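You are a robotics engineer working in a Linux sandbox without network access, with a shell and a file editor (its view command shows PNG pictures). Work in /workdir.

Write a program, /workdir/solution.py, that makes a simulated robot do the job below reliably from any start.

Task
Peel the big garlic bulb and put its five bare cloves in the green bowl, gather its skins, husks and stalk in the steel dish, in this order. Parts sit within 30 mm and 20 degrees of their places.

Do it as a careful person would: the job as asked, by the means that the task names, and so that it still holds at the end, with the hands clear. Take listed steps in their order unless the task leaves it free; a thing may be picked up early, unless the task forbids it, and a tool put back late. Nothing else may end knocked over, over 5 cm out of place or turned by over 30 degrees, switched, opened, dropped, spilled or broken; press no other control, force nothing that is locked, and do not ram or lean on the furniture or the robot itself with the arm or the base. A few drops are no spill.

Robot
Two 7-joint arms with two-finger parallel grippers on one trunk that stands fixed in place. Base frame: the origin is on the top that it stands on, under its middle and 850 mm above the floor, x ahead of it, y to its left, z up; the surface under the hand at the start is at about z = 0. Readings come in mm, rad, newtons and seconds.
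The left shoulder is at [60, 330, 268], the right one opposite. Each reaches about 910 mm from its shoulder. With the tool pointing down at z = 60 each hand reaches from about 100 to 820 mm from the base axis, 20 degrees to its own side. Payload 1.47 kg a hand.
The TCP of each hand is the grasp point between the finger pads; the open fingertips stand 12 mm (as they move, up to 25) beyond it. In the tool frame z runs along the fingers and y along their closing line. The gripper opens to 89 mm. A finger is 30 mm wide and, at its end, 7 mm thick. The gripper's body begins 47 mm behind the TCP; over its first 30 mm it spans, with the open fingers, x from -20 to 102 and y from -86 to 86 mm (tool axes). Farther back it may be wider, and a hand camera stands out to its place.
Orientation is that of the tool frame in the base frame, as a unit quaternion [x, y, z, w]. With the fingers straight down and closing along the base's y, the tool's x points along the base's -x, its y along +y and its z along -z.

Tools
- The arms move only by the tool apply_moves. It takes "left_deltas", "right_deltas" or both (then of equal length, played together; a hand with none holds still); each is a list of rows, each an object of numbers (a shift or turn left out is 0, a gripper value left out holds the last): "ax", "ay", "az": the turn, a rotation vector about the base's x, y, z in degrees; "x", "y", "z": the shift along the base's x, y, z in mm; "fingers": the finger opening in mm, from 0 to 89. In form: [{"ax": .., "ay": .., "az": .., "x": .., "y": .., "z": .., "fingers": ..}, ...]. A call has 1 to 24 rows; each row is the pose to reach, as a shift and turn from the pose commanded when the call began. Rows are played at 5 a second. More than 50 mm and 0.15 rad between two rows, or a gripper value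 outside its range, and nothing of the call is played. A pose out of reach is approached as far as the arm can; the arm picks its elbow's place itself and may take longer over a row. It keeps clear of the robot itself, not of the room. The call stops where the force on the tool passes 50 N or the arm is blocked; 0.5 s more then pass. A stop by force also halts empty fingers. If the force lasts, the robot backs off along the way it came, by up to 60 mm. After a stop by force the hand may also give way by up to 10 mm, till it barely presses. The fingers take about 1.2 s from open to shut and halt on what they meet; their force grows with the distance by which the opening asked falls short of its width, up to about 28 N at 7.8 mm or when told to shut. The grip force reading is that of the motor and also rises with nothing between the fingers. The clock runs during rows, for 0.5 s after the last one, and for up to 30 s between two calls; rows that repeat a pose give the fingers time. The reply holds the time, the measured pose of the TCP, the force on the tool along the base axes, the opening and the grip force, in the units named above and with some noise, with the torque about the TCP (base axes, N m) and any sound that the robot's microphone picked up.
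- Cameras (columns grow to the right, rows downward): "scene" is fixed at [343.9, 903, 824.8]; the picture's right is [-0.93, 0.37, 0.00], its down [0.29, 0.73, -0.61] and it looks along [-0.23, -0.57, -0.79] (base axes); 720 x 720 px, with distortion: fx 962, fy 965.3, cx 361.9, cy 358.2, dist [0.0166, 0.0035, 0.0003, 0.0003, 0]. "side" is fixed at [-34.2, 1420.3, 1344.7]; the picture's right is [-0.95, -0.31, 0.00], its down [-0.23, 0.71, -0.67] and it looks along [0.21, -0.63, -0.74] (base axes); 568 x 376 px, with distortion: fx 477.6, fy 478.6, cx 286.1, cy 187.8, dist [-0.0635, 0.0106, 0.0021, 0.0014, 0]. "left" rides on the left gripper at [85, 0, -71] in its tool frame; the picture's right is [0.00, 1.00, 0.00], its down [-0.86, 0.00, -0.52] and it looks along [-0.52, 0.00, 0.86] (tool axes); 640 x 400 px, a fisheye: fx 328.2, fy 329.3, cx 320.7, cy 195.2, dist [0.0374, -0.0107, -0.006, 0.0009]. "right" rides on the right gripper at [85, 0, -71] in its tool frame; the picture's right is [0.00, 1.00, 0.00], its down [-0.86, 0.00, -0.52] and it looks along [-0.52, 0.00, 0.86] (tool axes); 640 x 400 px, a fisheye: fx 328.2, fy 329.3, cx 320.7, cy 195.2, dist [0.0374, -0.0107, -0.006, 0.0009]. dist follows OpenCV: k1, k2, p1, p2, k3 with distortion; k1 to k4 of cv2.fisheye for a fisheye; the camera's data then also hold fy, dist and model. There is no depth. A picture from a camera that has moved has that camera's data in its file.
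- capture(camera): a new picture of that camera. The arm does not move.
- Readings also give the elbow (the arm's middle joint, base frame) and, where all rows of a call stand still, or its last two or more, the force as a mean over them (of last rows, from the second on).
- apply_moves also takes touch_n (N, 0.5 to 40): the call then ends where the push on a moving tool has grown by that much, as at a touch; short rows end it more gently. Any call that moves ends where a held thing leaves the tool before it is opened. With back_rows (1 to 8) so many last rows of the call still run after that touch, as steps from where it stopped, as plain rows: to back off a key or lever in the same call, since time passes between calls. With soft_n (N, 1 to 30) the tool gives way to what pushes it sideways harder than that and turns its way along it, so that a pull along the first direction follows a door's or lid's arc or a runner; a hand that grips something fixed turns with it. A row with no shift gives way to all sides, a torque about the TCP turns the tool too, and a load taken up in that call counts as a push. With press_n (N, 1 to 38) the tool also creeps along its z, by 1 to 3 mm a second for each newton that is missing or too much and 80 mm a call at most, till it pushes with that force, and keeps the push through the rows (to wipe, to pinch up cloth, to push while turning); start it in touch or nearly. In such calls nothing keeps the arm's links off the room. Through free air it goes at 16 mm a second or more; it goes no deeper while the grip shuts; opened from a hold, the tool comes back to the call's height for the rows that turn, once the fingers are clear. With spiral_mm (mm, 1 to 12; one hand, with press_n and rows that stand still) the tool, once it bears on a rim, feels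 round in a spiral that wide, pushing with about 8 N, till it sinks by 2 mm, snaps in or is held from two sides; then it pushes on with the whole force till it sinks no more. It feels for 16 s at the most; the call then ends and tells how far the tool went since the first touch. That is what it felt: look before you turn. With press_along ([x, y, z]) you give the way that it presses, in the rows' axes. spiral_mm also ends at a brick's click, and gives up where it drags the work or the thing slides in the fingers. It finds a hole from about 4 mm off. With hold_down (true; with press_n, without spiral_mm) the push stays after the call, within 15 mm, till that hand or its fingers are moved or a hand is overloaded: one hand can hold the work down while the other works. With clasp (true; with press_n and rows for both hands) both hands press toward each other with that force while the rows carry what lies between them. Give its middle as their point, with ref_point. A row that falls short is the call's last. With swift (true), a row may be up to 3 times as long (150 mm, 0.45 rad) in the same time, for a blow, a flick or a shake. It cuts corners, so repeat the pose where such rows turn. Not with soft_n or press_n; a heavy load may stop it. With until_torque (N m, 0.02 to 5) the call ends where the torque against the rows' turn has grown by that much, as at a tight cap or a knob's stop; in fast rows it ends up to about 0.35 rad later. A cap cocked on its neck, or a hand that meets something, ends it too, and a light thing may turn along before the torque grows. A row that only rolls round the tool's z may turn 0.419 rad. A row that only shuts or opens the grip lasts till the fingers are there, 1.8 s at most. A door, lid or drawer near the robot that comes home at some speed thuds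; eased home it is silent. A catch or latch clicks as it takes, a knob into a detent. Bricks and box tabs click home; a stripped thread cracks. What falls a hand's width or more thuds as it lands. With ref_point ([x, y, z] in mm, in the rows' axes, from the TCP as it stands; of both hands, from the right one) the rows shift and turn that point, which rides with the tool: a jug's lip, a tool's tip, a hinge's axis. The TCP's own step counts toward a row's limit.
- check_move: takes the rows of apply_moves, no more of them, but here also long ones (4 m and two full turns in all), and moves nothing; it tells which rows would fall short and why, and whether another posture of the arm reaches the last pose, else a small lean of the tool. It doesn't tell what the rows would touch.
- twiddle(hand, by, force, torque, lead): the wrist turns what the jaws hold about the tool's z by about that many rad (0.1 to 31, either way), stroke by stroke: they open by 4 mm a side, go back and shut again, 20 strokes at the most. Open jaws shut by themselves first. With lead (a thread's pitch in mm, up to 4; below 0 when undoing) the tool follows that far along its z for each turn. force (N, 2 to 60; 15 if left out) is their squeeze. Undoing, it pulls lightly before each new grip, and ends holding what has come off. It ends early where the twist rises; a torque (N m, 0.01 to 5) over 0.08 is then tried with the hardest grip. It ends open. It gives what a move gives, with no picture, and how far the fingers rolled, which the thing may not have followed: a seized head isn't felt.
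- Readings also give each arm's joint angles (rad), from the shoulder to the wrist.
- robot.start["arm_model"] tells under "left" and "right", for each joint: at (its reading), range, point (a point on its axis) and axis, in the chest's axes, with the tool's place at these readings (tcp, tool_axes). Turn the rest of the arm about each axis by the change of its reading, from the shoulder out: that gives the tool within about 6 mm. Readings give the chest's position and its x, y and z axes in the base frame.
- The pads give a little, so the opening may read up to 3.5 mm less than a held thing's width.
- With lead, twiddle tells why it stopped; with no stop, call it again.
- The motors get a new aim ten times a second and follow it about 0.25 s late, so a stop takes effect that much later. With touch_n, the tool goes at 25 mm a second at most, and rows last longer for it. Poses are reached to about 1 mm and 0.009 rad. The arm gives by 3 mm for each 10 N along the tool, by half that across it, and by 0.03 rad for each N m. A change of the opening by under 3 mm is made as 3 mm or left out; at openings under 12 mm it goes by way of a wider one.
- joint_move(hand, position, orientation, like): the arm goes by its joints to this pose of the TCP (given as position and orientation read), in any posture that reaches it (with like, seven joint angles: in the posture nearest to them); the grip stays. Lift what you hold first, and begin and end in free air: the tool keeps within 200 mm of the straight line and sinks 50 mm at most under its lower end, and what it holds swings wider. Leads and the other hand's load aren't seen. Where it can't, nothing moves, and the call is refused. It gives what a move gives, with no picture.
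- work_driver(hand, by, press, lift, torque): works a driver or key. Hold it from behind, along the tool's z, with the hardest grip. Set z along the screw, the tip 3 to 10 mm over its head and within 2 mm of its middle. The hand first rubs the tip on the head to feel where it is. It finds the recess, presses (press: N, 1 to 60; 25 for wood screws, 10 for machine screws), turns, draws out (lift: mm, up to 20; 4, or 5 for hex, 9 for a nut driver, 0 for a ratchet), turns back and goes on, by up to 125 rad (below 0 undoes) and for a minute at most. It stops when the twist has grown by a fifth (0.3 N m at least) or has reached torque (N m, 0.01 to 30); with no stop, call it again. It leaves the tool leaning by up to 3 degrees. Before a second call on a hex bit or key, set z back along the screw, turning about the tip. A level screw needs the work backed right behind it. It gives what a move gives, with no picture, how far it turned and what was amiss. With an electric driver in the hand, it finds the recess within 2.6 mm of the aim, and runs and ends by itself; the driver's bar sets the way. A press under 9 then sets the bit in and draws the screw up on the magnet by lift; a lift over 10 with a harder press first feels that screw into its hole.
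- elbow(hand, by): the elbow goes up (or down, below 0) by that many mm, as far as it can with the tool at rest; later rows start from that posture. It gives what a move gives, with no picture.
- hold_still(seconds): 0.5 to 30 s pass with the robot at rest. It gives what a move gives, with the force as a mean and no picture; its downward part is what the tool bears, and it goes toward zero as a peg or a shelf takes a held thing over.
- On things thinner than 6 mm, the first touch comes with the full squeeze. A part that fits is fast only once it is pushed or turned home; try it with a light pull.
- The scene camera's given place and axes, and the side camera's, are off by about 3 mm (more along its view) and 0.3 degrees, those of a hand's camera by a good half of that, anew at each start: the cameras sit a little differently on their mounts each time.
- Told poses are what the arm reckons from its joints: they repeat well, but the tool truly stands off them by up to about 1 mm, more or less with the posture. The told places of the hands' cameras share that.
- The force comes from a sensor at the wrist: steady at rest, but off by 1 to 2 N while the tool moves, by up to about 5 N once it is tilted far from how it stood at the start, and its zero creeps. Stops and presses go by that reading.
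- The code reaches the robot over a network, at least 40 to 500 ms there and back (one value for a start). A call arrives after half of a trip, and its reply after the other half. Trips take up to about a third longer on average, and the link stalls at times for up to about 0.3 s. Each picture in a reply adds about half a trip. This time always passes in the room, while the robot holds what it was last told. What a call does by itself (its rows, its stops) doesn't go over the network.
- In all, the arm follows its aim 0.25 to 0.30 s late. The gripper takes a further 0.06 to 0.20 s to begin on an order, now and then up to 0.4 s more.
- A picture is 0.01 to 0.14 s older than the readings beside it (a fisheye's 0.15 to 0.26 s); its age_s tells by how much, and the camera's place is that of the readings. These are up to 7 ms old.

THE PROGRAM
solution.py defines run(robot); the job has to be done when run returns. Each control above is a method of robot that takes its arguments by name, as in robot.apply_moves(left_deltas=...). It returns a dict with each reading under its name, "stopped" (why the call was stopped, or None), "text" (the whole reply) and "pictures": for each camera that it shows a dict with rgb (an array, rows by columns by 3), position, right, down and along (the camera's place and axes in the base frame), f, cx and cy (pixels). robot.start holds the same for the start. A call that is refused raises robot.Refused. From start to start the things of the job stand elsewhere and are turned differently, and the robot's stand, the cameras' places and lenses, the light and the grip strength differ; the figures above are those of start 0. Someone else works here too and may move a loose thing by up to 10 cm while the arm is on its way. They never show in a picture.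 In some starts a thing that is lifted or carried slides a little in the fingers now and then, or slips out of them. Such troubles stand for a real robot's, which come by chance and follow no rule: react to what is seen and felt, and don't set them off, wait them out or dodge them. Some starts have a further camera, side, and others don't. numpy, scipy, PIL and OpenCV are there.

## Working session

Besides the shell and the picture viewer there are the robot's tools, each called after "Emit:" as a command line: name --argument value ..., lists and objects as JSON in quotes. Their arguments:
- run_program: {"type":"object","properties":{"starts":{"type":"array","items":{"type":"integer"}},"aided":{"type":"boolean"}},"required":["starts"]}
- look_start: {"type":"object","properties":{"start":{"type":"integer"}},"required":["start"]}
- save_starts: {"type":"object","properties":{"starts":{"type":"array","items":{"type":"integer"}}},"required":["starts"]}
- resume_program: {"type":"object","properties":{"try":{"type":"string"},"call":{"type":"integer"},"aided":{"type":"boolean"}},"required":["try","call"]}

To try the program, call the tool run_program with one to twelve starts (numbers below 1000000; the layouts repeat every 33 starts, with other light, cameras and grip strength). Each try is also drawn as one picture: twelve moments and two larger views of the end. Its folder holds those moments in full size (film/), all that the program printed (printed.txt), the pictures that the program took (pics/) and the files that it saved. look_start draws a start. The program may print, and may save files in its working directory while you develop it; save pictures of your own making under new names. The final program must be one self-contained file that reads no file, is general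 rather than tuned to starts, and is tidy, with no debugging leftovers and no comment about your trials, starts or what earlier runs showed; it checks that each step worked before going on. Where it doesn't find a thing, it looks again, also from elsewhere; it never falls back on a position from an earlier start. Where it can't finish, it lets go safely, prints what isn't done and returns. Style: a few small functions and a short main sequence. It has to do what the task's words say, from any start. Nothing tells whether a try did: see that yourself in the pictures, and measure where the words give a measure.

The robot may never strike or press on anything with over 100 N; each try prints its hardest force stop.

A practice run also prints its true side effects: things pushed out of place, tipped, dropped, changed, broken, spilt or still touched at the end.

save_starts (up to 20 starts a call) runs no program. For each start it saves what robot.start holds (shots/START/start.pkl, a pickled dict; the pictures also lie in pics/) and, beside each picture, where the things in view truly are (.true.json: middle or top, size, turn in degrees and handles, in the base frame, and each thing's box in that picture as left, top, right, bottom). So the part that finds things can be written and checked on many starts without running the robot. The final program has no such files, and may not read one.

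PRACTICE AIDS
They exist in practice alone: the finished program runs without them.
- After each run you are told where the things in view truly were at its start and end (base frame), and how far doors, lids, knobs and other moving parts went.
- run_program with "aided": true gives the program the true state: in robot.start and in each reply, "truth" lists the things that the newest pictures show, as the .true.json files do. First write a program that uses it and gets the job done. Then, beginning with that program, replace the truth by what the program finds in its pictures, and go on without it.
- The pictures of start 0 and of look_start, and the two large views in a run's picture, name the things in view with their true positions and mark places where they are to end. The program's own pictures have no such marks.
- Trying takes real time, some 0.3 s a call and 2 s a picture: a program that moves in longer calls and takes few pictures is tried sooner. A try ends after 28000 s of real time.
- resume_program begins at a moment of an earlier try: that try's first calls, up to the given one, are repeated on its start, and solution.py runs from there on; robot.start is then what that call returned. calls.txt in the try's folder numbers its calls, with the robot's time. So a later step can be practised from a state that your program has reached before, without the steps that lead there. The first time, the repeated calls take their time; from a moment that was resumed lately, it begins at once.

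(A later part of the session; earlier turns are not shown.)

```bash
cd /workdir && cat src/c_fit.py src/d_find.py
```

```text
def bulb_points(left):
    """The surface points of the stalk and of the pieces left on it, given as their angles by kind."""
    parts = [(kind, angle) for kind in left for angle in left[kind] if kind != "clove" or angle not in left["husk"]]
    return np.vstack([BODIES["stalk"]] + [carry(turn(angle * Z), shapes[kind])
                                          for kind, angle in parts for shapes in (BODIES, TABS) if kind in shapes])


def behind_fingers(view, hand, points):
    """Which points the shut fingers of that hand hide."""
    eye, ends = carry(np.linalg.inv(hand), view.origin), carry(np.linalg.inv(hand), points)
    hidden = np.zeros(len(points), bool)
    for box in ([(-16, -13, 0), (16, 13, 26)], [(-16, -20, -60), (16, 20, 15)]):
        cuts = (np.array(box)[:, None] - eye) / (ends - eye + 1e-9)
        hidden |= cuts.min(0).max(1) < np.minimum(cuts.max(0).min(1), 1)
    return hidden


def draw(view, points):
    """A picture of the points, 1.5 pixels a cell: the nearest one's number (or -1) and its distance."""
    cells = np.round(view.project(points) / 1.5).astype(int)
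    cells -= cells.min(0) - 3
    distance = np.linalg.norm(points - view.origin, axis=1)
    order = np.argsort(-distance)
    nearest = np.full(cells.max(0)[::-1] + 4, -1)
    nearest[cells[order, 1], cells[order, 0]] = order
    return nearest, np.where(nearest < 0, distance.max() + 10, distance[nearest]).astype(np.float32)


def outline(view, points):
    """The numbers of the points on an outline, and its outward direction in the picture."""
    nearest, depth = draw(view, points)
    rows, columns = np.nonzero(cv2.dilate(depth, np.uint8([[0, 1, 0], [1, 1, 1], [0, 1, 0]])) - depth > 6)
    near = np.mgrid[-3:4, -3:4].reshape(2, -1)
    beyond = depth[rows[:, None] + near[0], columns[:, None] + near[1]] - depth[rows, columns, None] > 5
    outward = (beyond * np.exp(-(near ** 2).sum(0) / 5)) @ near[::-1].T
    size = np.linalg.norm(outward, axis=1)
    keep = size > 2
    return nearest[rows, columns][keep], outward[keep] / size[keep, None]


def edge_offsets(view, pixels, outward, spread):
    """How far outward of each pixel an edge lies, within about that spread, and how clear it is."""
    steps = np.linspace(-2.5, 2.5, 21) * spread
    at = (pixels[:, None] + steps[:, None] * outward[:, None]).astype(np.float32)
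    slopes = [cv2.remap(slope, at, None, cv2.INTER_LINEAR) for slope in view.slopes]
    across = np.linalg.norm(slopes[0] * outward[:, None, :1] + slopes[1] * outward[:, None, 1:], axis=2)
    weight = across ** 3 * np.exp(-0.5 * (steps / spread) ** 2) + 1e-12
    offset = weight @ steps / weight.sum(1)
    scatter = weight @ steps ** 2 / weight.sum(1) - offset ** 2
    strength = weight.max(1) ** (1 / 3)
    return offset, np.minimum(strength / 0.25, 1) ** 2 / (1 + scatter)


def fit_outlines(shots, points, place, doubts, spreads=(5, 4, 3, 2, 1.5, 1.2)):
    """The unknowns that lay the points' outlines on the pictures' edges, and the share of clear edges.

    A shot is (view, the holding hand's pose or None). place(unknowns, shot) gives the bulb's pose as seen
    there, and doubts tells how far from zero each unknown may be.
    """
    unknowns = np.zeros(len(doubts))
    for spread in spreads:
        marks = []
        for view, hand in shots:
            placed = carry(place(unknowns, (view, hand)), points)
            numbers, outward = outline(view, placed)
            if hand is not None:
                seen = ~behind_fingers(view, hand, placed[numbers])
                numbers, outward = numbers[seen], outward[seen]
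            marks.append((points[numbers], outward))
        for _ in range(3):
            slopes, misses, clear = [], [], []
            for shot, (marked, outward) in zip(shots, marks):
                pixels, *nudged = (shot[0].project(carry(place(unknowns + nudge, shot), marked))
                                   for nudge in np.vstack([0 * doubts, 0.01 * np.eye(len(doubts))]))
                offset, weight = edge_offsets(shot[0], pixels + 0.6 * outward, outward, spread)
                slopes.append((np.sum((nudged - pixels) * outward, axis=2) / 0.01 * weight ** 0.5).T)
                misses.append(offset * weight ** 0.5)
                clear.append(weight * np.exp(-offset ** 2))
            slopes, misses, prior = np.vstack(slopes), np.concatenate(misses), np.diag(10 / doubts ** 2)
            unknowns += np.linalg.solve(slopes.T @ slopes + prior, slopes.T @ misses - prior @ unknowns)
    return unknowns, np.concatenate(clear).mean()
# ---------------------------------------------------------------- finding things on the counter

CELL = 2.0
BOWL_RADIUS, BOWL_HEIGHT = 76, 68
DISH_HALF, DISH_HEIGHT = np.array([100.0, 85.0]), 60
Piece = namedtuple("Piece", "kind place points")


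def patch(centre, half_x, half_y):
    """A grid of points on the counter."""
    return np.moveaxis(np.mgrid[-half_x:half_x + 1:CELL, -half_y:half_y + 1:CELL, 0:1], 0, -1)[:, :, 0] + centre * (X + Y)


def ramp(value, low, high):
    return np.clip((value - low) / (high - low), 0, 1)


def tints(logs):
    """Brightness, and how much red and blue there is beside green; all as logarithms."""
    return logs.mean(-1), logs[..., 0] - logs[..., 1], logs[..., 2] - logs[..., 1]


def green(logs):
    level, red, blue = tints(logs)
    return ramp(-red, 0.1, 0.18) * ramp(-blue, 0.03, 0.1) * ramp(level, 3.5, 3.9)


def purple(logs):
    level, red, blue = tints(logs)
    return ramp(red, 0.04, 0.14) * ramp(blue, -0.12, -0.04) * ramp(blue - red, 0.25, 0.1) * ramp(level, 3.5, 3.9)


def pale(logs):
    level, red, blue = tints(logs)
    return ramp(level, 4.2, 4.5) * ramp(abs(red), 0.2, 0.13)


def yellowish(logs):
    return ramp(-tints(logs)[2], 0.1, 0.17)


def cream(logs):
    return pale(logs) * yellowish(logs)


def wooden(logs):
    level, red, blue = tints(logs)
    return ramp(red, 0.1, 0.18) * ramp(red - blue, 0.35, 0.5)


def plan(views, points, measure):
    """The measure of the colours at these points, as a mean over the views that show them."""
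    maps = np.array([measure(view.colours(points)) for view in views])
    return (np.nansum(maps, 0) / np.maximum(np.isfinite(maps).sum(0), 1)).astype(np.float32)


def mean_over(image, shape):
    return cv2.filter2D(image.astype(np.float32), -1, np.float32(shape / shape.sum()), borderType=cv2.BORDER_CONSTANT)


def ring(inner, outer):
    reach = np.linalg.norm(patch(0, outer, outer), axis=-1)
    return (reach >= inner) & (reach <= outer)


def best_place(grid, score, least):
    index = np.unravel_index(score.argmax(), score.shape)
    DEV['score'] = score[index]  #DEV
    return pose(grid[index]) if score[index] > least else None


def find_bowl(views, grid):
    greens = plan(views, grid + BOWL_HEIGHT * Z, green)
    return best_place(grid, mean_over(greens, ring(0, BOWL_RADIUS)) - mean_over(greens, ring(BOWL_RADIUS, 96)), 0.35)


def find_bulb(views, grid):
    """A pale round body with purple tabs over it, on a wooden board."""
    body, tabs = plan(views, grid + 28 * Z, pale), plan(views, grid + 55 * Z, purple)
    round_ = mean_over(np.maximum(body, tabs), ring(0, 28)) - mean_over(body, ring(36, 50))
    return best_place(grid, round_ * np.minimum(mean_over(tabs, ring(0, 16)), 0.25), 0.05)


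def dish_distance(points):
    """How far points lie outside the dish's rim, in its own frame."""
    over = abs(points[..., :2]) - (DISH_HALF - 20)
    return np.linalg.norm(np.maximum(over, 0), axis=-1) + np.minimum(over.max(-1), 0) - 20


def edge_runs(logs):
    """Edge strength as a complex number whose angle is twice the edge's."""
    level = cv2.GaussianBlur(logs.mean(-1), (0, 0), 0.8)
    slope = cv2.Sobel(level, -1, 0, 1) / 8 + 1j * cv2.Sobel(level, -1, 1, 0) / 8
    return slope ** 2 * (abs(slope) ** 2 + 0.05 ** 2) ** -1


def find_dish(views, grid):
    """The pose at which the dish's rim lies on edges along all four of its sides."""
    runs = [plan(views, grid + DISH_HEIGHT * Z, lambda logs: part(edge_runs(logs))) for part in (np.real, np.imag)]
    scores = {}
    for angle in range(0, 180, 5):
        local = carry(turn(-angle * Z), patch(0, 130, 130))
        rim = np.exp(-(dish_distance(local) / 3) ** 2)
        along = runs[0] * np.cos(np.radians(2 * angle)) + runs[1] * np.sin(np.radians(2 * angle))
        straight = abs(local[..., :2]) < DISH_HALF - 20
        sides = [(1 - 2 * axis) * mean_over(along, rim * (sign * local[..., axis] > 0) * straight[..., 1 - axis])
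                 for axis in (0, 1) for sign in (1, -1)]
        scores[angle] = (np.mean(sides, 0) + np.min(sides, 0)) / 2
    angle = max(scores, key=lambda angle: scores[angle].max())
    place = best_place(grid, scores[angle], 0.17)
    return None if place is None else place @ turn(angle * Z)


def bright(view, points):
    """How far the colours there stand out from the dark counter, without being the board's or the bowl's."""
    logs = view.colours(points)
    return ramp(logs[..., 0] - view.counter_level, 0.3, 0.8) * (1 - wooden(logs)) * (1 - green(logs))


def blobs(mask, seen, thickness):
    """The mask's parts that lie wholly in the seen region; parts with several cores that thick are split up."""
    labels, count = ndimage.label(ndimage.binary_opening(mask, np.ones((2, 2))))
    areas = np.bincount(labels.ravel()) * CELL ** 2
    for number in np.setdiff1d(range(1, count + 1), labels[~ndimage.binary_erosion(seen, iterations=2)]):
        if 200 < areas[number] < 5000:
            blob = labels == number
            cores = ndimage.label(ndimage.distance_transform_edt(blob) * CELL > thickness / 2, np.ones((3, 3)))[0]
            owner = cores[tuple(ndimage.distance_transform_edt(cores == 0, return_distances=False, return_indices=True))]
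            yield from (blob & (owner == core) for core in np.unique(owner[blob]))


def is_glare(votes, blob):
    """Glare is faint in some view, or has no view with dark around it."""
    around = abs(ndimage.distance_transform_edt(~blob) * CELL - 9) < 3
    DEV['glare'] = [round(float(x), 2) for x in (np.fmin.reduce(votes)[blob].mean(), np.nan_to_num(votes[:, around], nan=1).mean(1).min())]  #DEV
    return np.fmin.reduce(votes)[blob].mean() < 0.84 or np.nan_to_num(votes[:, around], nan=1).mean(1).min() > 0.45


def find_pieces(views, grid):
    """The loose parts of the garlic: purple husks, and what is bright in all views, cream cloves or pale skins and stalk."""
    votes = np.array([bright(view, grid + 10 * Z) for view in views])
    seen = np.isfinite(votes).sum(0) > 1
    husks = ndimage.binary_closing(plan(views, grid + 7 * Z, purple) > 0.35, ring(0, 4))
    solid = (np.fmin.reduce(votes) > 0.5) & ~ndimage.binary_dilation(husks, ring(0, 4))
    creamy = mean_over(solid * (plan(views, grid + 10 * Z, yellowish) - 0.5), ring(0, 8)) > 0
    pieces = []
    for kind, mask, thickness, least in (("husk", husks, 18, 450), ("clove", solid & creamy, 13, 200), ("skin", solid & ~creamy, 22, 500)):
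        for blob in blobs(mask, seen, thickness):
            points = grid[blob]
            DEV['glare'] = []  #DEV
            if len(points) * CELL ** 2 > least and (kind == "husk" or not is_glare(votes, blob)):
                width, length = np.sqrt(12 * np.linalg.eigvalsh(np.cov(points[:, :2].T)))
                pieces.append(Piece("stalk" if kind == "skin" and length > 4 * width else kind, points.mean(0), points))
                DEV.setdefault('feats', {})[tuple(points.mean(0))] = [int(len(points) * CELL ** 2), int(length), int(width), round(float(plan(views, points[None] + 10 * Z, yellowish).mean()), 2)] + DEV['glare']  #DEV
    return pieces


def bulb_pose(views, rough):
    """The pose of the standing bulb: its place from its outline, its turn from its pale and purple tabs."""
    def tab_share(kind, measure, angle):
        ends = TABS[kind][TABS[kind][:, 2] > TABS[kind][:, 2].max() - 5][::9]
        return plan(views, np.array([carry(frame @ turn((angle + own) * Z), ends) for own in ANGLES[kind]]), measure).mean()

    body = np.vstack([BODIES["stalk"], BODIES["skin"], BODIES["skin"] * (-1, -1, 1)])
    shift, _ = fit_outlines([(view, None) for view in views], body, lambda shift, shot: pose([*shift, 0]) @ rough,
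                            np.full(2, 6.0), (7, 5, 3, 2, 1.5))
    frame = pose([*shift, 0]) @ rough
    angle = max(range(0, 360, 3), key=lambda angle: tab_share("skin", pale, angle) + tab_share("husk", purple, angle))
    return frame @ turn(angle * Z)
```

```bash
cd /workdir && cat src/e_room.py src/y0.py src/y3.py; cat dev/rep.py; cat out/tab.txt | head -40
```

```text
# ---------------------------------------------------------------- the counter and the room on it

FINDERS = {"bulb": find_bulb, "bowl": find_bowl, "dish": find_dish}
VESSELS = {"clove": "bowl", "skin": "dish", "husk": "dish", "stalk": "dish"}
RADII = {"clove": 20, "skin": 33, "husk": 25, "stalk": 44, "bulb": 32}
VANTAGES = ([(350, 400, 330), (350, 130, 330)], [(290, 560, 380), (370, 260, 400)], [(220, 620, 300), (330, 60, 280)])
WHOLE = patch(np.array([260, 0, 0]), 330, 760)


def block(low, high):
    return np.mgrid[tuple(slice(a, b, 1j * ((b - a) // 10 + 2)) for a, b in zip(low, high))].reshape(3, -1).T


def hand_points(opening):
    """Points that fill the fingers, the gripper's body and its camera, in the tool's frame."""
    half, tip = opening / 2, tip_reach(opening)
    finger = np.vstack([block((-15, half, tip - 11), (15, half + 7, tip)), block((-15, half, -22), (15, half + 14, tip - 11)),
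                        block((-15, half, -47), (15, half + 45, -22))])
    return np.vstack([finger, finger * (1, -1, 1), block((-22, -52, -125), (22, 52, -47)),
                      block((-56, -30, -122), (-32, 30, -85)), block((22, -22, -102), (108, 22, -68))])


def disc(centre, radius):
    return patch(centre, radius, radius)[ring(0, radius)]


def apart(a, b):
    return np.linalg.norm((a - b)[..., :2], axis=-1)


def views_over(arm, place):
    """Hover over a place and look from one side after another; yields the views so far, from the second on."""
    views = []
    for side in (60, -60, -150, 150):
        arm.travel(aloft(arm.over(place * (X + Y), side) @ pose(-175 * Z)))
        views.append(arm.look())
        if len(views) > 1:
            yield views


class Counter:
    """What stands and lies on the counter."""

    def __init__(self, arms):
        self.arms = arms
        self.poses, self.boards, self.loose, self.foreign = {}, [], [], []
        self.gathered = dict.fromkeys(VESSELS, 0)

    def place(self, name):
        return self.poses[name][:3, 3]

    def free_arm(self, place):
        """The arm nearest to a place, with the other one out of its way."""
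        arm, other = sorted(self.arms, key=lambda arm: arm.distance(place))
        other.park()
        return arm

    def survey(self, vantages):
        views = []
        for arm in sorted(self.arms, key=lambda arm: -arm.side * arm.aim[1, 3]):
            arm.park()
        for arm in self.arms:
            for x, y, z in vantages:
                arm.travel(downward([x, y * arm.side, z], 0) @ turn(5 * Y))
                views.append(arm.look())
            arm.park()
        return views

    def search(self, *names):
        """Find these things anywhere, from other vantages if need be. Returns the views that showed them."""
        DEV['tag'] = 'survey'  #DEV
        for vantages in VANTAGES:
            views = self.survey(vantages)
            found = {name: FINDERS[name](views, WHOLE) for name in names}
            log('search', {k: None if v is None else np.round(v[:2, 3]).tolist() for k, v in found.items()})  #DEV
            if all(frame is not None for frame in found.values()):
                self.poses.update(found)
                return views
        raise GiveUp("the " + " and the ".join(name for name in names if found[name] is None) + " can't be seen")

    def locate(self, arm, name):
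        """Find a thing again from right above, following it if it has been moved. Returns the views."""
        for _ in range(4):
            DEV['tag'] = name  #DEV
            last = self.place(name)
            for views in views_over(arm, last):
                found = FINDERS[name](views, patch(last, 240, 240))
                dev_found(name, found, last)  #DEV
                if found is not None:
                    self.poses[name] = found
                    break
            else:
                self.search(name)
            if found is not None and apart(found[:3, 3], last) < 25:
                return views
        raise GiveUp(f"the {name} doesn't stay in one place")

    def outside(self, name, points):
        """How far points lie outside the rim of the bowl or the dish."""
        if name == "bowl":
            return apart(points, self.place(name)) - BOWL_RADIUS
        return dish_distance(carry(np.linalg.inv(self.poses[name]), points))

    def spots(self, kind, arm, toward):
        """Places where that arm can put such a thing down: the roomy ones first, and of those the nearest to a point."""
        spots = np.array([(x, y, 0.0) for y in range(-480, 481, 10) for x in range(160, 401, 10)])
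        spots = spots[np.argsort(apart(spots, np.array(toward)))]
        vessel = self.place(VESSELS.get(kind, "bulb"))
        fetcher = min(self.arms, key=lambda other: other.distance(vessel))
        reach = [apart(spots, other.base) > NEAR + 20 for other in self.arms]
        spots = spots[np.all(reach + [apart(spots, other.base) < FAR for other in (arm, fetcher)], axis=0)]
        room = [self.outside(name, spots) - 22 for name in ("bowl", "dish")]
        room += [apart(spots, board) - 72 for board in self.boards]
        room += [apart(spots, piece.place) - RADII[piece.kind] for piece in self.loose + self.foreign]
        room = np.minimum(np.min(room, axis=0) - RADII[kind], 18)
        return spots[np.argsort(-room, kind="stable")][:max((room > 0).sum(), 50)]

    def clearest(self, choices, but=None):
        """Of (points, answer) pairs, the first answer whose points keep well clear of everything, else the best."""
        rims = {name: patch(self.place(name), 130, 130) for name in ("bowl", "dish")}
        things = [(rims[name][abs(self.outside(name, rims[name])) < 1], height)
                  for name, height in (("bowl", BOWL_HEIGHT), ("dish", DISH_HEIGHT))]
        things += [(disc(board, 72), 8) for board in self.boards]
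        things += [(piece.points, 28) for piece in self.loose + self.foreign if piece is not but]
        tree = spatial.cKDTree(np.vstack([points + z * Z for points, height in things for z in range(height, 0, -10)]))
        best = -np.inf, None
        for points, answer in choices:
            low = points[points[:, 2] < 90]
            gap = min(tree.query(low, distance_upper_bound=20)[0].min(initial=20), (FRONT + 125 - points[:, 0].max()) / 2 + 5)
            best = max(best, (gap, answer), key=lambda pair: pair[0])
            if gap > 10:
                break
        DEV['gap'] = best[0]  #DEV
        return best[1]

    def note(self, kind, place):
        self.loose.append(Piece(kind, place * (X + Y), disc(place, RADII[kind] // 2 * 2)))

    def strays(self, views, grid):
        """The pieces that the views show outside the vessels and that were not there at the start."""
        return [piece for piece in find_pieces(views, grid)
                if 0 < piece.place[0] < 480 and min(self.outside(name, piece.place) for name in ("bowl", "dish")) > 0
                and min(arm.distance(piece.place) for arm in self.arms) > 80
                and all(apart(piece.place, other.place) > 30 for other in self.foreign)]

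    def look_for(self, arm, wanted):
        """Look closely where a piece should lie and note what lies about. Returns it, if it is there."""
        DEV['tag'] = 'piece'  #DEV
        for views in views_over(arm, wanted.place):
            seen = self.strays(views, patch(wanted.place, 140, 140))
            found = [piece for piece in seen if piece.kind == wanted.kind and apart(piece.place, wanted.place) < 30]
            if found:
                break
        dev_pieces(wanted, seen)  #DEV
        known = [piece for piece in self.loose if piece is not wanted and apart(piece.place, wanted.place) > 30]
        self.loose = known + [piece for piece in seen if apart(piece.place, wanted.place) < 30
                              or all(apart(piece.place, other.place) > 25 for other in known)]
        return min(found, key=lambda piece: apart(piece.place, wanted.place), default=None)

    def take_stock(self, vantages):
        """Survey the counter, and look closely at whatever lies there unaccounted for."""
        DEV['tag'] = 'stock'  #DEV
        for piece in self.strays(self.survey(vantages), WHOLE):
            near = abs(piece.place[1]) < 480 or min(self.outside(name, piece.place) for name in ("bowl", "dish")) < 80
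            if near and all(apart(piece.place, other.place) > 30 for other in self.loose):
                self.look_for(self.free_arm(piece.place), piece)
        log('stock', [(p.kind, np.round(p.place[:2]).tolist()) for p in self.loose], self.gathered)  #DEV


def state(bulb):
    inv = np.linalg.inv(bulb.frame()); out = ''
    for k in ('skin', 'husk', 'clove'):
        o = []
        for t in truth(k):
            if 'big' not in t['name'] and k != 'husk': continue
            d = carry(inv, t['centre'])
            if np.hypot(*d[:2]) < 26 and 15 < d[2] < 45: o.append('%d' % (azimuth(d) % 360) + ('^' if d[2] > {'husk': 39.3, 'clove': 27.5, 'skin': 99}[k] else ''))
            elif t['centre'][2] > 50: o.append('H')
        if k != 'skin' or o: out += ' %s:%s' % (k[0], ','.join(sorted(o)))
    return out
def setup(robot):
    readings = dict(robot.start); counter = Counter([Arm(robot, n, readings) for n in ("left", "right")])
    T = {t['name']: t for t in robot.start['truth']}
    for arm in sorted(counter.arms, key=lambda arm: -arm.side * arm.aim[1, 3]): arm.park()
    if any(n not in T for n in ('big garlic stalk', 'bowl', 'steel dish')):
        for arm in counter.arms:
            arm.travel(downward([350, 200 * arm.side, 330], 0)); arm.look(); T.update({t['name']: t for t in DEV['truth']}); arm.park()
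    for n, m in (('bulb', 'big garlic stalk'), ('bowl', 'bowl'), ('dish', 'steel dish')):
        counter.poses[n] = pose(np.array(T[m]['centre']) * (1, 1, 0)) @ turn(T[m]['yaw'] * Z)
    hand = min(counter.arms, key=lambda a: a.distance(counter.place('bulb'))); standing = counter.poses['bulb']; hand.grip(36)
    counter.boards.append(standing[:3, 3]); near = hand.distance(standing[:3, 3]) < NEAR
    goal = hand.over(carry(standing, 78 * Z)); hand.travel(pose(35 * Z) @ goal); hand.line(goal, step=8, rest=1); hand.grip(0)
    bulb = Bulb(counter, hand, standing); hand.shift(60 * Z, step=15)
    if near: bulb.regrip(103)
    bulb.calibrate(); P = bulb.puller; i = 0
    for angle in ANGLES['skin']:
        for attempt in range(4):
            DEV['t'] = ''; bulb.sight(angle, PINCHES['skin']); P.grip(29); pinch_off(bulb, PINCHES['skin'], angle, 1.5 * (-1) ** attempt)
            if attempt or not P.holds(): log('skin', angle, DEV['t'], heard())
            if P.holds(): drop(bulb, 'skin', angle); break
    return bulb
def drop(bulb, kind, angle):
    P = bulb.puller; bulb.left[kind].remove(angle); i = DEV['i'] = DEV.get('i', 0) + 1
    P.line(pose([-10 * i, 90 * P.side, 30]) @ P.aim); P.grip(PINCHES[kind].opening + 10); P.shift(0 * Z, rest=1); heard(); P.line(pose([10 * i, -80 * P.side, -25]) @ P.aim)
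def run(robot):
    bulb = setup(robot); P = bulb.puller; tab = PINCHES['husk']; kind = 'husk'
    for angle in ANGLES[kind]:
        for attempt in range(5):
            DEV['tag'] = 'aim-%s-%d' % (kind, angle); DEV['t'] = ''
            bulb.sight(angle, tab); before = state(bulb); P.grip(tab.opening); frame = bulb.frame() @ turn(angle * Z)
            if FORCE and attempt == 0:
                P.line(frame @ tab_pose(tab), step=8, rest=2); P.grip(11); P.grip(0); DEV['t'] += 'F' + heard(); P.shift(45 * frame[:3, 0], step=8); DEV['t'] += ' ' + heard()
            else: pinch_off(bulb, tab, angle, 1.5 * (-1) ** attempt)
            if P.holds():
                DEV['t'] += heard(); combo = came_along(bulb, angle, frame); DEV['t'] += state(bulb)
                if combo: put_back(bulb, tab, angle)
            log(kind, angle, before if attempt else '', DEV['t'], P.holds(), heard())
            if P.holds(): drop(bulb, kind, angle); break
            if 'g0.0' in DEV['t'] and attempt: bulb.left[kind].remove(angle); break
    log('END', P.readings['clock'])
FORCE = True
def rep(f,*pairs):
    p='/workdir/src/'+f; s=open(p).read()
    for a,b in zip(pairs[::2],pairs[1::2]):
        assert s.count(a)==1,(f,s.count(a),a); s=s.replace(a,b)
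    open(p,'w').write(s)
0 G ([183.0, 266.0], -82.0) B ([256.0, 72.0], -173.0) D ([185.0, 521.0], -138.0) L [451. 485. 273.] R [455.  84. 282.] [344. 903. 825.] 4 [] [0.0, 1.0, 0.0, 0.0] [0.0, 1.0, -0.001, 0.0]
1 G ([202.0, -166.0], -101.0) B ([272.0, -340.0], -83.0) D ([206.0, 88.0], -23.0) L [462. -11. 335.] R [ 371. -523.  317.] [ 342. -918.  651.] 4 [] [0.0, 1.0, 0.0, 0.0] [0.0, 1.0, 0.0, 0.001]
2 G ([144.0, -60.0], 57.0) B ([65.0, 171.0], -107.0) D ([239.0, -269.0], 11.0) L [491.  -1. 350.] R [ 665. -330.  216.] [678. 601. 782.] 4 [] [0.0, 1.0, 0.0, 0.0] [0.0, 1.0, 0.0, 0.001]
3 G ([198.0, -204.0], -78.0) B ([384.0, -285.0], 54.0) D ([191.0, 60.0], -42.0) L [386. -65. 320.] R [ 436. -484.  364.] [ 415. -912. 1151.] 4 [] [0.0, 1.0, -0.001, 0.0] [0.0, 1.0, 0.0, 0.0]
4 G ([233.0, 13.0], 73.0) B ([265.0, 214.0], -145.0) D ([251.0, -204.0], 128.0) L [450. 199. 314.] R [ 374. -120.  361.] [ 609. -494.  760.] 4 [] [0.001, 1.0, 0.0, 0.0] [0.0, 1.0, 0.0, 0.0]
5 G ([179.0, -113.0], -91.0) B ([394.0, -206.0], -1.0) D ([238.0, 82.0], -112.0) L [462. -29. 346.] R [ 396. -460.  371.] [ 325. -734.  811.] 4 [] [0.0, 1.0, 0.0, 0.0] [0.0, 1.0, 0.0, 0.0]
6 G ([189.0, -136.0], -83.0) B ([447.0, -222.0], 137.0) D ([199.0, 77.0], 130.0) L [463.  29. 308.] R [ 424. -441.  266.] [305. 558. 766.] 4 [] [0.001, 1.0, -0.001, 0.001] [-0.001, 1.0, 0.0, -0.001]
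7 G ([157.0, -27.0], -76.0) B ([285.0, -271.0], 165.0) D ([250.0, 228.0], 49.0) L [382.  84. 289.] R [ 413. -209.  284.] [154. 747. 689.] 4 [] [0.0, 1.0, 0.0, -0.001] [0.0, 1.0, 0.0, 0.0]
8 G ([200.0, 184.0], -95.0) B ([209.0, -46.0], 132.0) D ([241.0, 502.0], -116.0) L [412. 450. 272.] R [386.  62. 346.] [271. 949. 727.] 4 [] [0.0, 1.0, 0.0, 0.0] [0.0, 1.0, -0.001, 0.0]
9 G ([229.0, -11.0], -78.0) B ([217.0, -211.0], -115.0) D ([254.0, 211.0], 60.0) L [372. 123. 316.] R [ 404. -226.  275.] [-208. -415.  784.] 4 [] [0.0, 1.0, 0.0, 0.0] [0.002, 1.0, 0.002, -0.001]
10 G ([218.0, -219.0], -121.0) B ([230.0, -452.0], 130.0) D ([217.0, 84.0], -79.0) L [386. -68. 306.] R [ 348. -538.  368.] [-785. -393.  931.] 4 [] [-0.001, 1.0, -0.001, 0.001] [0.0, 1.0, 0.002, 0.0]
11 G ([226.0, -128.0], -117.0) B ([252.0, -407.0], -21.0) D ([213.0, 92.0], -99.0) L [384. -76. 349.] R [ 365. -472.  360.] [303. 474. 812.] 4 [] [0.0, 1.0, 0.0, 0.0] [0.0, 1.0, 0.001, -0.001]
12 G ([204.0, -103.0], -86.0) B ([253.0, -304.0], -46.0) D ([186.0, 115.0], -58.0) L [462.  25. 313.] R [ 437. -481.  301.] [515. 596. 636.] 4 [] [0.001, 1.0, 0.0, 0.001] [-0.001, 1.0, -0.001, 0.001]
13 G ([137.0, -7.0], -98.0) B ([247.0, -265.0], 140.0) D ([244.0, 222.0], -118.0) L [370. 128. 356.] R [ 357. -160.  369.] [-310. -378.  894.] 4 [] [0.0, 1.0, -0.001, 0.0] [0.0, 1.0, 0.0, -0.001]
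14 G ([166.0, 224.0], -90.0) B ([166.0, 16.0], -131.0) D ([247.0, 441.0], -159.0) L [430. 475. 264.] R [461.  31. 311.] [-854.  193.  786.] 4 [] [0.0, 1.0, 0.001, 0.0] [0.0, 1.0, 0.001, 0.0]
15 G ([169.0, -16.0], -73.0) B ([274.0, -206.0], -96.0) D ([234.0, 200.0], -108.0) L [432. 166. 295.] R [ 399. -234.  336.] [ -64. -465.  835.] 4 [] [0.001, 1.0, 0.0, 0.0] [0.0, 1.0, 0.0, 0.0]
16 G ([173.0, 197.0], 57.0) B ([227.0, 394.0], 20.0) D ([191.0, -39.0], -96.0) L [414. 490. 262.] R [502.  13. 320.] [198. 826. 761.] 4 [] [-0.001, 1.0, 0.0, 0.001] [0.0, 1.0, 0.0, 0.001]
17 G ([231.0, 306.0], -91.0) B ([110.0, 150.0], 3.0) D ([236.0, 513.0], -27.0) L [186. 710. 280.] R [463.   1. 345.] [ 341. -235.  902.] 4 [] [0.0, 1.0, 0.0, 0.0] [0.001, 1.0, 0.001, 0.001]
18 G ([171.0, -32.0], -79.0) B ([431.0, -194.0], -60.0) D ([262.0, 194.0], -30.0) L [423. 188. 313.] R [ 362. -150.  315.] [242. 748. 726.] 4 [] [0.0, 1.0, 0.0, 0.0] [0.0, 1.0, 0.0, 0.0]
19 G ([222.0, 313.0], -96.0) B ([341.0, 126.0], -14.0) D ([118.0, 529.0], -118.0) L [186. 710. 304.] R [388.  47. 361.] [ 576. 1276.  857.] 4 [] [0.001, 1.0, -0.001, -0.001] [0.0, 1.0, 0.0, 0.0]
20 G ([207.0, -98.0], -101.0) B ([345.0, -323.0], 84.0) D ([201.0, 113.0], -137.0) L [463.   9. 302.] R [ 459. -415.  323.] [451. 647. 622.] 4 [] [0.001, 1.0, 0.0, 0.0] [0.0, 1.0, 0.001, -0.001]
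21 G ([265.0, 31.0], 103.0) B ([268.0, 209.0], -93.0) D ([260.0, -183.0], 97.0) L [462. 193. 298.] R [ 372. -121.  336.] [ 677. -529.  595.] 4 [] [-0.001, 1.0, 0.0, 0.0] [0.0, 1.0, 0.0, 0.0]
22 G ([226.0, 191.0], -119.0) B ([191.0, -39.0], -167.0) D ([272.0, 490.0], -128.0) L [406. 501. 336.] R [384.  76. 350.] [-768.  322.  996.] 4 [] [0.0, 1.0, 0.0, 0.0] [0.0, 1.0, 0.0, -0.001]
23 G ([233.0, 271.0], -66.0) B ([345.0, 100.0], 95.0) D ([112.0, 534.0], -54.0) L [366. 499. 371.] R [463.  19. 271.] [537. 951. 727.] 4 [] [0.0, 1.0, 0.0, 0.0] [0.0, 1.0, 0.0, 0.0]
24 G ([230.0, 105.0], 88.0) B ([296.0, 290.0], -18.0) D ([228.0, -170.0], 156.0) L [421. 317. 270.] R [463.   3. 344.] [ 875. -346.  600.] 4 [] [0.0, 1.0, -0.001, 0.0] [0.0, 1.0, 0.0, 0.0]
25 G ([235.0, -333.0], 56.0) B ([196.0, -142.0], 159.0) D ([243.0, -562.0], 157.0) L [388. -55. 340.] R [  69. -730.  294.] [ 321. -869.  897.] 4 [] [0.0, 1.0, 0.0, 0.0] [-0.001, 1.0, 0.001, 0.0]
26 G ([221.0, 191.0], -108.0) B ([207.0, -108.0], -146.0) D ([253.0, 428.0], -132.0) L [415. 488. 270.] R [391.  29. 300.] [ 445. -540.  755.] 4 [] [0.0, 1.0, -0.001, -0.001] [0.0, 1.0, 0.0, 0.0]
27 G ([181.0, -89.0], -118.0) B ([248.0, -284.0], 73.0) D ([250.0, 140.0], 118.0) L [462.  29. 322.] R [ 355. -298.  327.] [581. 466. 714.] 4 [] [0.0, 1.0, 0.0, 0.001] [0.002, 1.0, 0.001, 0.001]
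28 G ([215.0, -109.0], -93.0) B ([418.0, -215.0], 68.0) D ([188.0, 121.0], -82.0) L [389.  42. 301.] R [ 354. -298.  335.] [-246. -482.  760.] 4 [] [0.0, 1.0, 0.0, 0.0] [0.004, 1.0, 0.002, 0.001]
29 G ([200.0, -116.0], -100.0) B ([266.0, -314.0], -107.0) D ([168.0, 89.0], -86.0) L [454. -92. 266.] R [ 437. -468.  295.] [ 288. -771.  807.] 4 [] [0.0, 1.0, 0.0, 0.0] [0.0, 1.0, 0.0, 0.0]
30 G ([209.0, -94.0], 84.0) B ([194.0, 133.0], 101.0) D ([302.0, -310.0], -111.0) L [462. -18. 262.] R [ 461. -459.  287.] [469. 585. 674.] 4 [] [0.0, 1.0, 0.0, 0.0] [-0.001, 1.0, 0.0, 0.0]
31 G ([228.0, 268.0], -121.0) B ([223.0, 0.0], -45.0) D ([141.0, 585.0], 46.0) L [378. 517. 299.] R [385.  71. 313.] [ 97. 940. 865.] 4 [] [0.0, 1.0, 0.0, 0.0] [0.001, 1.0, 0.001, 0.0]
32 G ([242.0, -121.0], 92.0) B ([193.0, 137.0], 87.0) D ([268.0, -313.0], 102.0) L [463. -11. 325.] R [ 469. -441.  310.] [684. 825. 880.] 4 [] [0.0, 1.0, 0.0, 0.0] [-0.002, 1.0, 0.0, 0.0]
33 G ([182.0, 266.0], -82.0) B ([256.0, 72.0], -173.0) D ([185.0, 521.0], -138.0) L [420. 516. 292.] R [511.  16. 268.] [ 274. 1057.  649.] 4 [] [0.0, 1.0, 0.0, 0.0] [-0.001, 1.0, -0.001, 0.001]
34 G ([202.0, -166.0], -101.0) B ([272.0, -340.0], -83.0) D ([206.0, 88.0], -23.0) L [387. -61. 295.] R [ 408. -437.  262.] [ 232. -736.  772.] 4 [] [0.0, 1.0, 0.0, 0.0] [0.0, 1.0, 0.0, 0.0]
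35 G ([144.0, -60.0], 57.0) B ([65.0, 171.0], -107.0) D ([239.0, -269.0], 11.0) L [462. -23. 317.] R [ 665. -330.  216.] [ 492. -590.  975.] 4 [] [0.0, 1.0, 0.0, 0.0] [0.001, 1.0, 0.0, 0.0]
66 G ([183.0, 266.0], -82.0) B ([256.0, 72.0], -173.0) D ([186.0, 521.0], -138.0) L [384. 514. 361.] R [385.  70. 327.] [122. 958. 745.] 4 [] [0.0, 1.0, 0.0, 0.001] [0.001, 1.0, 0.0, 0.0]
67 G ([202.0, -166.0], -101.0) B ([272.0, -340.0], -83.0) D ([206.0, 88.0], -23.0) L [318. -49. 368.] R [ 375. -519.  363.] [569. 481. 729.] 4 [] [-0.001, 1.0, 0.0, 0.0] [0.001, 1.0, 0.001, 0.001]
```

```bash
cd /workdir && grep -l "left the tool" runs/*/log.txt runs/*/printed.txt 2>/dev/null; grep -B2 -A2 "left the tool" runs/0[6-8]*/log.txt | cut -c1-220 | head -70; ls runs | wc -l; df -h /workdir | tail -1; du -sh runs
```

```text
runs/008_start9/log.txt
runs/032_start9/log.txt
runs/067_start9/log.txt
runs/074_start1/log.txt
runs/074_start14/log.txt
runs/074_start24/log.txt
runs/076_start1/log.txt
runs/076_start24/log.txt
runs/077_start1/log.txt
runs/078_start14/log.txt
runs/078_start24/log.txt
runs/078_start9/log.txt
runs/082_start24/log.txt
runs/082_start9/log.txt
runs/083_start19/log.txt
runs/083_start2/log.txt
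runs/083_start5/log.txt
runs/088_start9/log.txt
runs/067_start9/log.txt-    laid [400.0, -240.0, 0.0] z 29.5  [([396.0, -242.0, 11.0], 85)]
runs/067_start9/log.txt-husk90 j7 2.9 e[-0.2 -0.3  0.2] | g8.8 F[-2.5  0.8] o | g8.8 F[-2.   0.8]<pop> o<snap> | g8.8 F[-2.7  1.1] o | g8.8 F[-2.3  0.7] o | g8.8 F[-2.2  0.8] o | g8.8 F[-2.4  0.8]<pop> o<snap> FAILED
runs/067_start9/log.txt:  STOP right 186.9 stopped in row 8 (left hand): the held thing left the tool; the commanded pose is now the 
runs/067_start9/log.txt-husk18 j7 -1.4 e[-0.4 -0.3  0.1] | g0.0  s:T,T h:T,T,T,T,T c:T
runs/067_start9/log.txt-  STOP right 200.6 stopped in row 10 (right hand): the force on the tool passed its limit at 55 N (the readin
--
runs/074_start1/log.txt-touch 0.2
runs/074_start1/log.txt-refit [0.6, 0.0, -0.4] [0.4, 0.2, 0.3]
runs/074_start1/log.txt:  STOP right 479.7 stopped in row 3 (right hand): the held thing left the tool; the commanded pose is now the
runs/074_start1/log.txt-clove18 g19.5[0.5 0.  0.7] -3.5 -6.1 -8.2 -2.9<pop> g0.0 c:156,225,23,308,94 g 0.0 [-0.0, -0.6, 0.0, 3.1, 0.0, 0.7, -0.0]
runs/074_start1/log.txt-clove90 g20.4[-0.3 -0.2  0.4] -2.8 -5.9 -8.5 -0.1<pop> g20.4 c:157,20,228,307,H g 20.4 [-0.0, -0.6, 0.0, 3.1, 0.0, 0.7, -0.0]
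runs/074_start1/log.txt:  STOP right 540.2 stopped in row 3 (right hand): the held thing left the tool; the commanded pose is now the
runs/074_start1/log.txt-clove162 g20.1[ 0.6 -0.4  0.8] -2.7 -5.7 -8.3 -2.6<pop> g0.0 c:17,234,314 g 0.0 [-0.1, -0.6, 0.0, 3.1, 0.0, 0.7, -0.0]
runs/074_start1/log.txt:  STOP right 569.2 stopped in row 4 (right hand): the held thing left the tool; the commanded pose is now the
runs/074_start1/log.txt-clove234 g19.5[ 0.  -0.   0.5] -2.8 -6.2 -8.2 -4.2<pop> g0.0<thud> c:21,316 g 0.0 [-0.1, -0.6, 0.0, 3.1, 0.0, 0.7, -0.0]
runs/074_start1/log.txt-clove306 g26.7[-0.4  0.2 -1.8] -4.7 -7.5 -10.6 -12.8 -15.8 -17.1 -19.2 g0.0<pop, thud> c: g 0.0 [-0.1, -0.6, 0.0, 3.1, 0.0, 0.7, -0.0]
--
runs/074_start14/log.txt-touch 0.76
runs/074_start14/log.txt-refit [3.0, 0.9, -0.5] [0.1, 0.2, 0.4]
runs/074_start14/log.txt:  STOP right 414.4 stopped in row 1 (right hand): the held thing left the tool; the commanded pose is now the
runs/074_start14/log.txt-clove18 g18.4[2.9 0.8 1.1] -1.7 -3.8 -6.2 -8.7 -0.2<pop> g0.0<thud> c:147,272,H,H g 0.0 [1.2, -0.0, 0.0, 2.6, 0.0, 0.5, 0.0]
runs/074_start14/log.txt-clove90 g0.0[ 0.  0. -0.] -0.2 -0.4 -0.3 -0.5 -0.1 0.0 -0.1 g0.0 c:146,275,H,H g 0.0 [1.2, -0.0, 0.1, 2.6, 0.0, 0.5, -0.0]
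runs/074_start14/log.txt-clove162 g28.1<pop><snap>[-2.2 -1.6 -0.9] -4.1 -7.4 -10.0 -11.9 -14.0 -16.7 -19.3 g0.0<pop, pop, thud> c:276,H,H g 0.0 [1.2, -0.0, 0.1, 2.6, 0.0, 0.5, -0.0]
runs/074_start14/log.txt:  STOP right 503.0 stopped in row 5 (right hand): the held thing left the tool; the commanded pose is now the
runs/074_start14/log.txt-clove234 g21.2<pop, thud>[-0.5  2.3  1.7] -1.2 -4.2 -6.6 -9.3 -10.9 -13.5 -15.2 g0.0 c:H,H g 0.0 [1.2, -0.0, 0.1, 2.6, 0.0, 0.5, -0.0]
runs/074_start14/log.txt-clove306 g0.0[ 0.  -0.1 -0. ] 0.0 -0.1 -0.0 -0.1 -0.1 -0.1 0.0 g0.0 c:H,H g 0.0 [1.3, -0.0, 0.0, 2.6, 0.0, 0.5, 0.0]
--
runs/074_start24/log.txt-touch -0.38
runs/074_start24/log.txt-refit [-0.0, -0.3, -0.1] [0.7, 0.6, 0.3]
runs/074_start24/log.txt:  STOP left 378.4 stopped in row 4 (left hand): the held thing left the tool; the commanded pose is now the 
runs/074_start24/log.txt-clove18 g19.2[ 1.3 -0.2  2.1] -0.6 -3.6 -6.0 -8.5 -2.7<pop> g0.0 c:144,18,217,302,82 g 0.0 [0.2, -0.5, 0.0, 3.0, 0.0, 0.6, -0.0]
runs/074_start24/log.txt-clove90 g26.4[-1.  -0.8 -2.6] -5.3 -8.1 -9.9 -12.0 -13.6 -16.6 -19.2 g0.0<pop> c:140,195,288,31,91 g 0.0 [0.2, -0.5, 0.0, 3.0, 0.0, 0.6, -0.0]
runs/074_start24/log.txt-clove162 g28.1[1.1 0.6 0.8] -2.5 -4.8 -7.6 -8.6 -11.7 -14.0 -16.2 g0.0<pop> c:137,188,276,42,94 g 0.0 [0.2, -0.5, 0.0, 3.0, 0.0, 0.6, -0.0]
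runs/074_start24/log.txt:  STOP left 463.6 stopped in row 1 (left hand): the held thing left the tool; the commanded pose is now the 
runs/074_start24/log.txt-clove234 g0.0<pop>[ 0.2  0.1 -0.4] -0.4<snap> g0.0 c:136,189,279,44,94 g 0.0 [0.2, -0.5, 0.0, 3.0, 0.0, 0.6, -0.0]
runs/074_start24/log.txt-clove306 g0.0<pop>[ 1.6  0.3 -0.5] -1.9 -0.3<pop> g0.0 c:276,49,95 g 0.0 [0.2, -0.5, 0.0, 3.0, 0.0, 0.6, -0.0]
--
runs/076_start1/log.txt-refit [-0.7, -0.2, 0.2] [0.4, 0.4, 0.6]
runs/076_start1/log.txt-hold [8.0, 0.2, 84.7]
runs/076_start1/log.txt:  STOP right 296.6 stopped in row 3 (right hand): the held thing left the tool; the commanded pose is now the
runs/076_start1/log.txt-clove18 g20.1 [1.3 -1.0 0.5] [0.8 -0.4 -2.6] [0.7 0.4 -6.5] [0.1 0.5 -8.4] [2.4 0.1 -2.9]<pop> r [2.4 0.0 -2.8]g16.8[[14.0, 2.0, 36.0, 30]] [2.1 0.7 -5.8] r [2.1 0.5 -5.8]g16.8[[14.0, 1.0, 38.0, 3
runs/076_start1/log.txt-   carried 0.0
--
runs/076_start24/log.txt-refit [-0.2, 0.6, 0.0] [0.5, 0.4, 0.1]
runs/076_start24/log.txt-hold [-0.5, -0.2, 82.6]
runs/076_start24/log.txt:  STOP left 265.5 stopped in row 3 (left hand): the held thing left the tool; the commanded pose is now the 
runs/076_start24/log.txt-clove18 g19.9 [0.9 0.4 0.5] [1.6 0.1 -2.3] [2.2 -0.4 -5.0] [2.5 -0.9 -7.4] [-0.9 0.0 1.2]<pop> r [-0.3 0.2 -1.7]g19.7[[16.0, 1.0, 35.0, 31]] [0.7 0.3 -4.2] r [0.6 0.1 -4.3]g19.2[[15.0, 1.0, 37.0,
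runs/076_start24/log.txt-   carried 0.0
--
runs/076_start24/log.txt-none at 162
runs/076_start24/log.txt-none at 234
runs/076_start24/log.txt:  STOP left 323.4 stopped in row 1 (left hand): the held thing left the tool; the commanded pose is now the 
runs/076_start24/log.txt-clove306 g0.0 [3.3 -0.0 -1.5] [3.6 -0.6 -3.2] [0.8 -0.1 -0.4] [0.4 0.4 0.0] [-0.1 0.2 0.0] [-0.1 0.3 0.1] [-0.2 0.0 0.3] [-0.2 0.1 0.1] [-0.2 0.1 0.0] [-0.2 0.3 0.2] O [-0.0 0.2 -0.1] O [0.1 0.1 
runs/076_start24/log.txt-   carried 0.0
--
runs/077_start1/log.txt-refit [-5.3, 0.5, -0.5] [0.2, 0.3, 0.2]
runs/077_start1/log.txt-hold [3.6, -0.4, 84.1]
runs/077_start1/log.txt:  STOP right 345.8 stopped in row 3 (right hand): the held thing left the tool; the commanded pose is now the
runs/077_start1/log.txt-clove18 0.3 g20.1 [0.4 0.0 -0.1] [-0.3 0.7 -3.9] [-0.4 1.4 -6.9] [2.6 0.6 -1.4]<pop>g15.6[[12.0, 0.0, 34.0, 29]] D [3.2 0.3 1.1]g15.6[[12.0, 1.0, 33.0, 29]] O [0.9 0.1 0.3] O [2.5 0.1 -0.6] g0.0  
runs/077_start1/log.txt-   carried 0.0
--
runs/077_start1/log.txt-   carried 30.0
runs/077_start1/log.txt-refit [-0.1, 0.2, -0.1] [0.4, 0.1, 0.5]
runs/077_start1/log.txt:  STOP right 464.9 stopped in row 1 (right hand): the held thing left the tool; the commanded pose is now the
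runs/077_start1/log.txt-clove234 1.0 g20.4 [0.3 1.0 -0.5] [-2.0 0.7 -2.6] [-2.8 1.7 -4.3] [-3.3 1.8 -7.1] [-3.0 2.0 -8.6]<pop>g20.1[[23.0, -5.0, 33.0, 31]] D [-3.3 -1.7 1.9]g19.5[[21.0, -7.0, 28.0, 31]] O [4.7 4.0 -1.3] 
runs/077_start1/log.txt-   carried 0.0
--
runs/078_start14/log.txt-refit [-0.5, -0.1, -0.4] [0.2, 0.5, 0.3]
runs/078_start14/log.txt-hold [0.4, -0.1, 82.1]
runs/078_start14/log.txt:  STOP right 245.7 stopped in row 1 (right hand): the held thing left the tool; the commanded pose is now the
120
/dev/vda        252G  4.3G   77G   6% /
2.7G	runs
```

```bash
cd /workdir && for s in 2 19 5; do echo == $s; grep -B3 -A6 "left the tool" runs/083_start$s/log.txt | cut -c1-200; done; head -c 1500 runs/083_start2/printed.txt; ls runs/083_start2
```

```text
== 2
   put husk True 19.59 [193.7, -236.2, 43.4] 1030.5
  look 102 husk [400.0, 80.0] husk [3, 0] [980, 50, 23] ( husk 4)
pick husk right open 50 clear 20 z 26.8 gap 30.0
  STOP right 1066.8 stopped in row 3 (right hand): the held thing left the tool; the commanded pose is now the
   put husk True 20.0 [249.9, -264.7, 65.0] 1073.0
  look 106 husk [330.0, 50.0] husk [0, -5] [1088, 49, 27] ( husk 6)
pick husk right open 55 clear 20 z 27.1 gap 30.0
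   put husk True 20.0 [249.5, -264.5, 65.6] 1113.9
  look 110 stalk [400.0, -400.0] stalk [4, 1] [736, 93, 9] (stalk 1)
pick stalk right open 37 clear 20 z 26.6 gap 9.6
== 19
   put husk True 20.0 [122.9, 542.4, 62.3] 1405.8
  look 106 husk [408.0, -33.0] husk [0, 0] [900, 42, 23] ( husk 7)
  SHORT left 1432.2 10.47 [407.6, -32.5, 27.0] [0.7, 0.4, 0.1, 2.1, -0.1, 0.6, -1.2]
  STOP left 1433.6 stopped in row 3 (left hand): the held thing left the tool; the commanded pose is now the 
pick husk left open 49 clear 17 z 26.6 FAILED gap 0.0 
  look 108 husk [408.0, -33.0] husk [1, -3] [948, 43, 24] ( husk 6)
  STOP left 1459.8 stopped in row 1 (left hand): the force on the tool passed its limit at 50 N (the readings
pick husk left open 50 clear 16 z 26.9 gap 5.9
   put husk True 20.0 [123.4, 542.1, 64.1] 1490.0
  look 112 stalk [340.0, 480.0] stalk [-2, -2] [824, 88, 9] (stalk 3)
== 5
   fit [-1.2, -0.3, -0.4, 1.1, -0.5, -3.8] 0.18
husk 234  | g8.8pop O2.7 D3.1 D6.1 D8.2 D9.9 False <pop>
   fit [0.5, 1.0, 1.6, -1.3, 1.3, 0.7] 0.17
  STOP left 379.8 stopped in row 1 (left hand): the held thing left the tool; the commanded pose is now the 
husk 234  | g0.0 False 
   fit [-0.2, 0.3, 0.2, -0.2, -0.3, 1.2] 0.16
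husk 234  | g0.0 False 
   fit [1.2, -0.6, -0.3, -0.2, 0.2, -0.7] 0.15
inspect husk [(162, 0.0), (90, 0.0), (18, 0.0), (306, 0.0), (234, 0.96)] [234]
   fit [-0.4, 1.4, -1.2, -1.4, -0.0, 1.3] 0.28
calls.txt
film
film.png
log.txt
pics
printed.txt
solution.py
v
```

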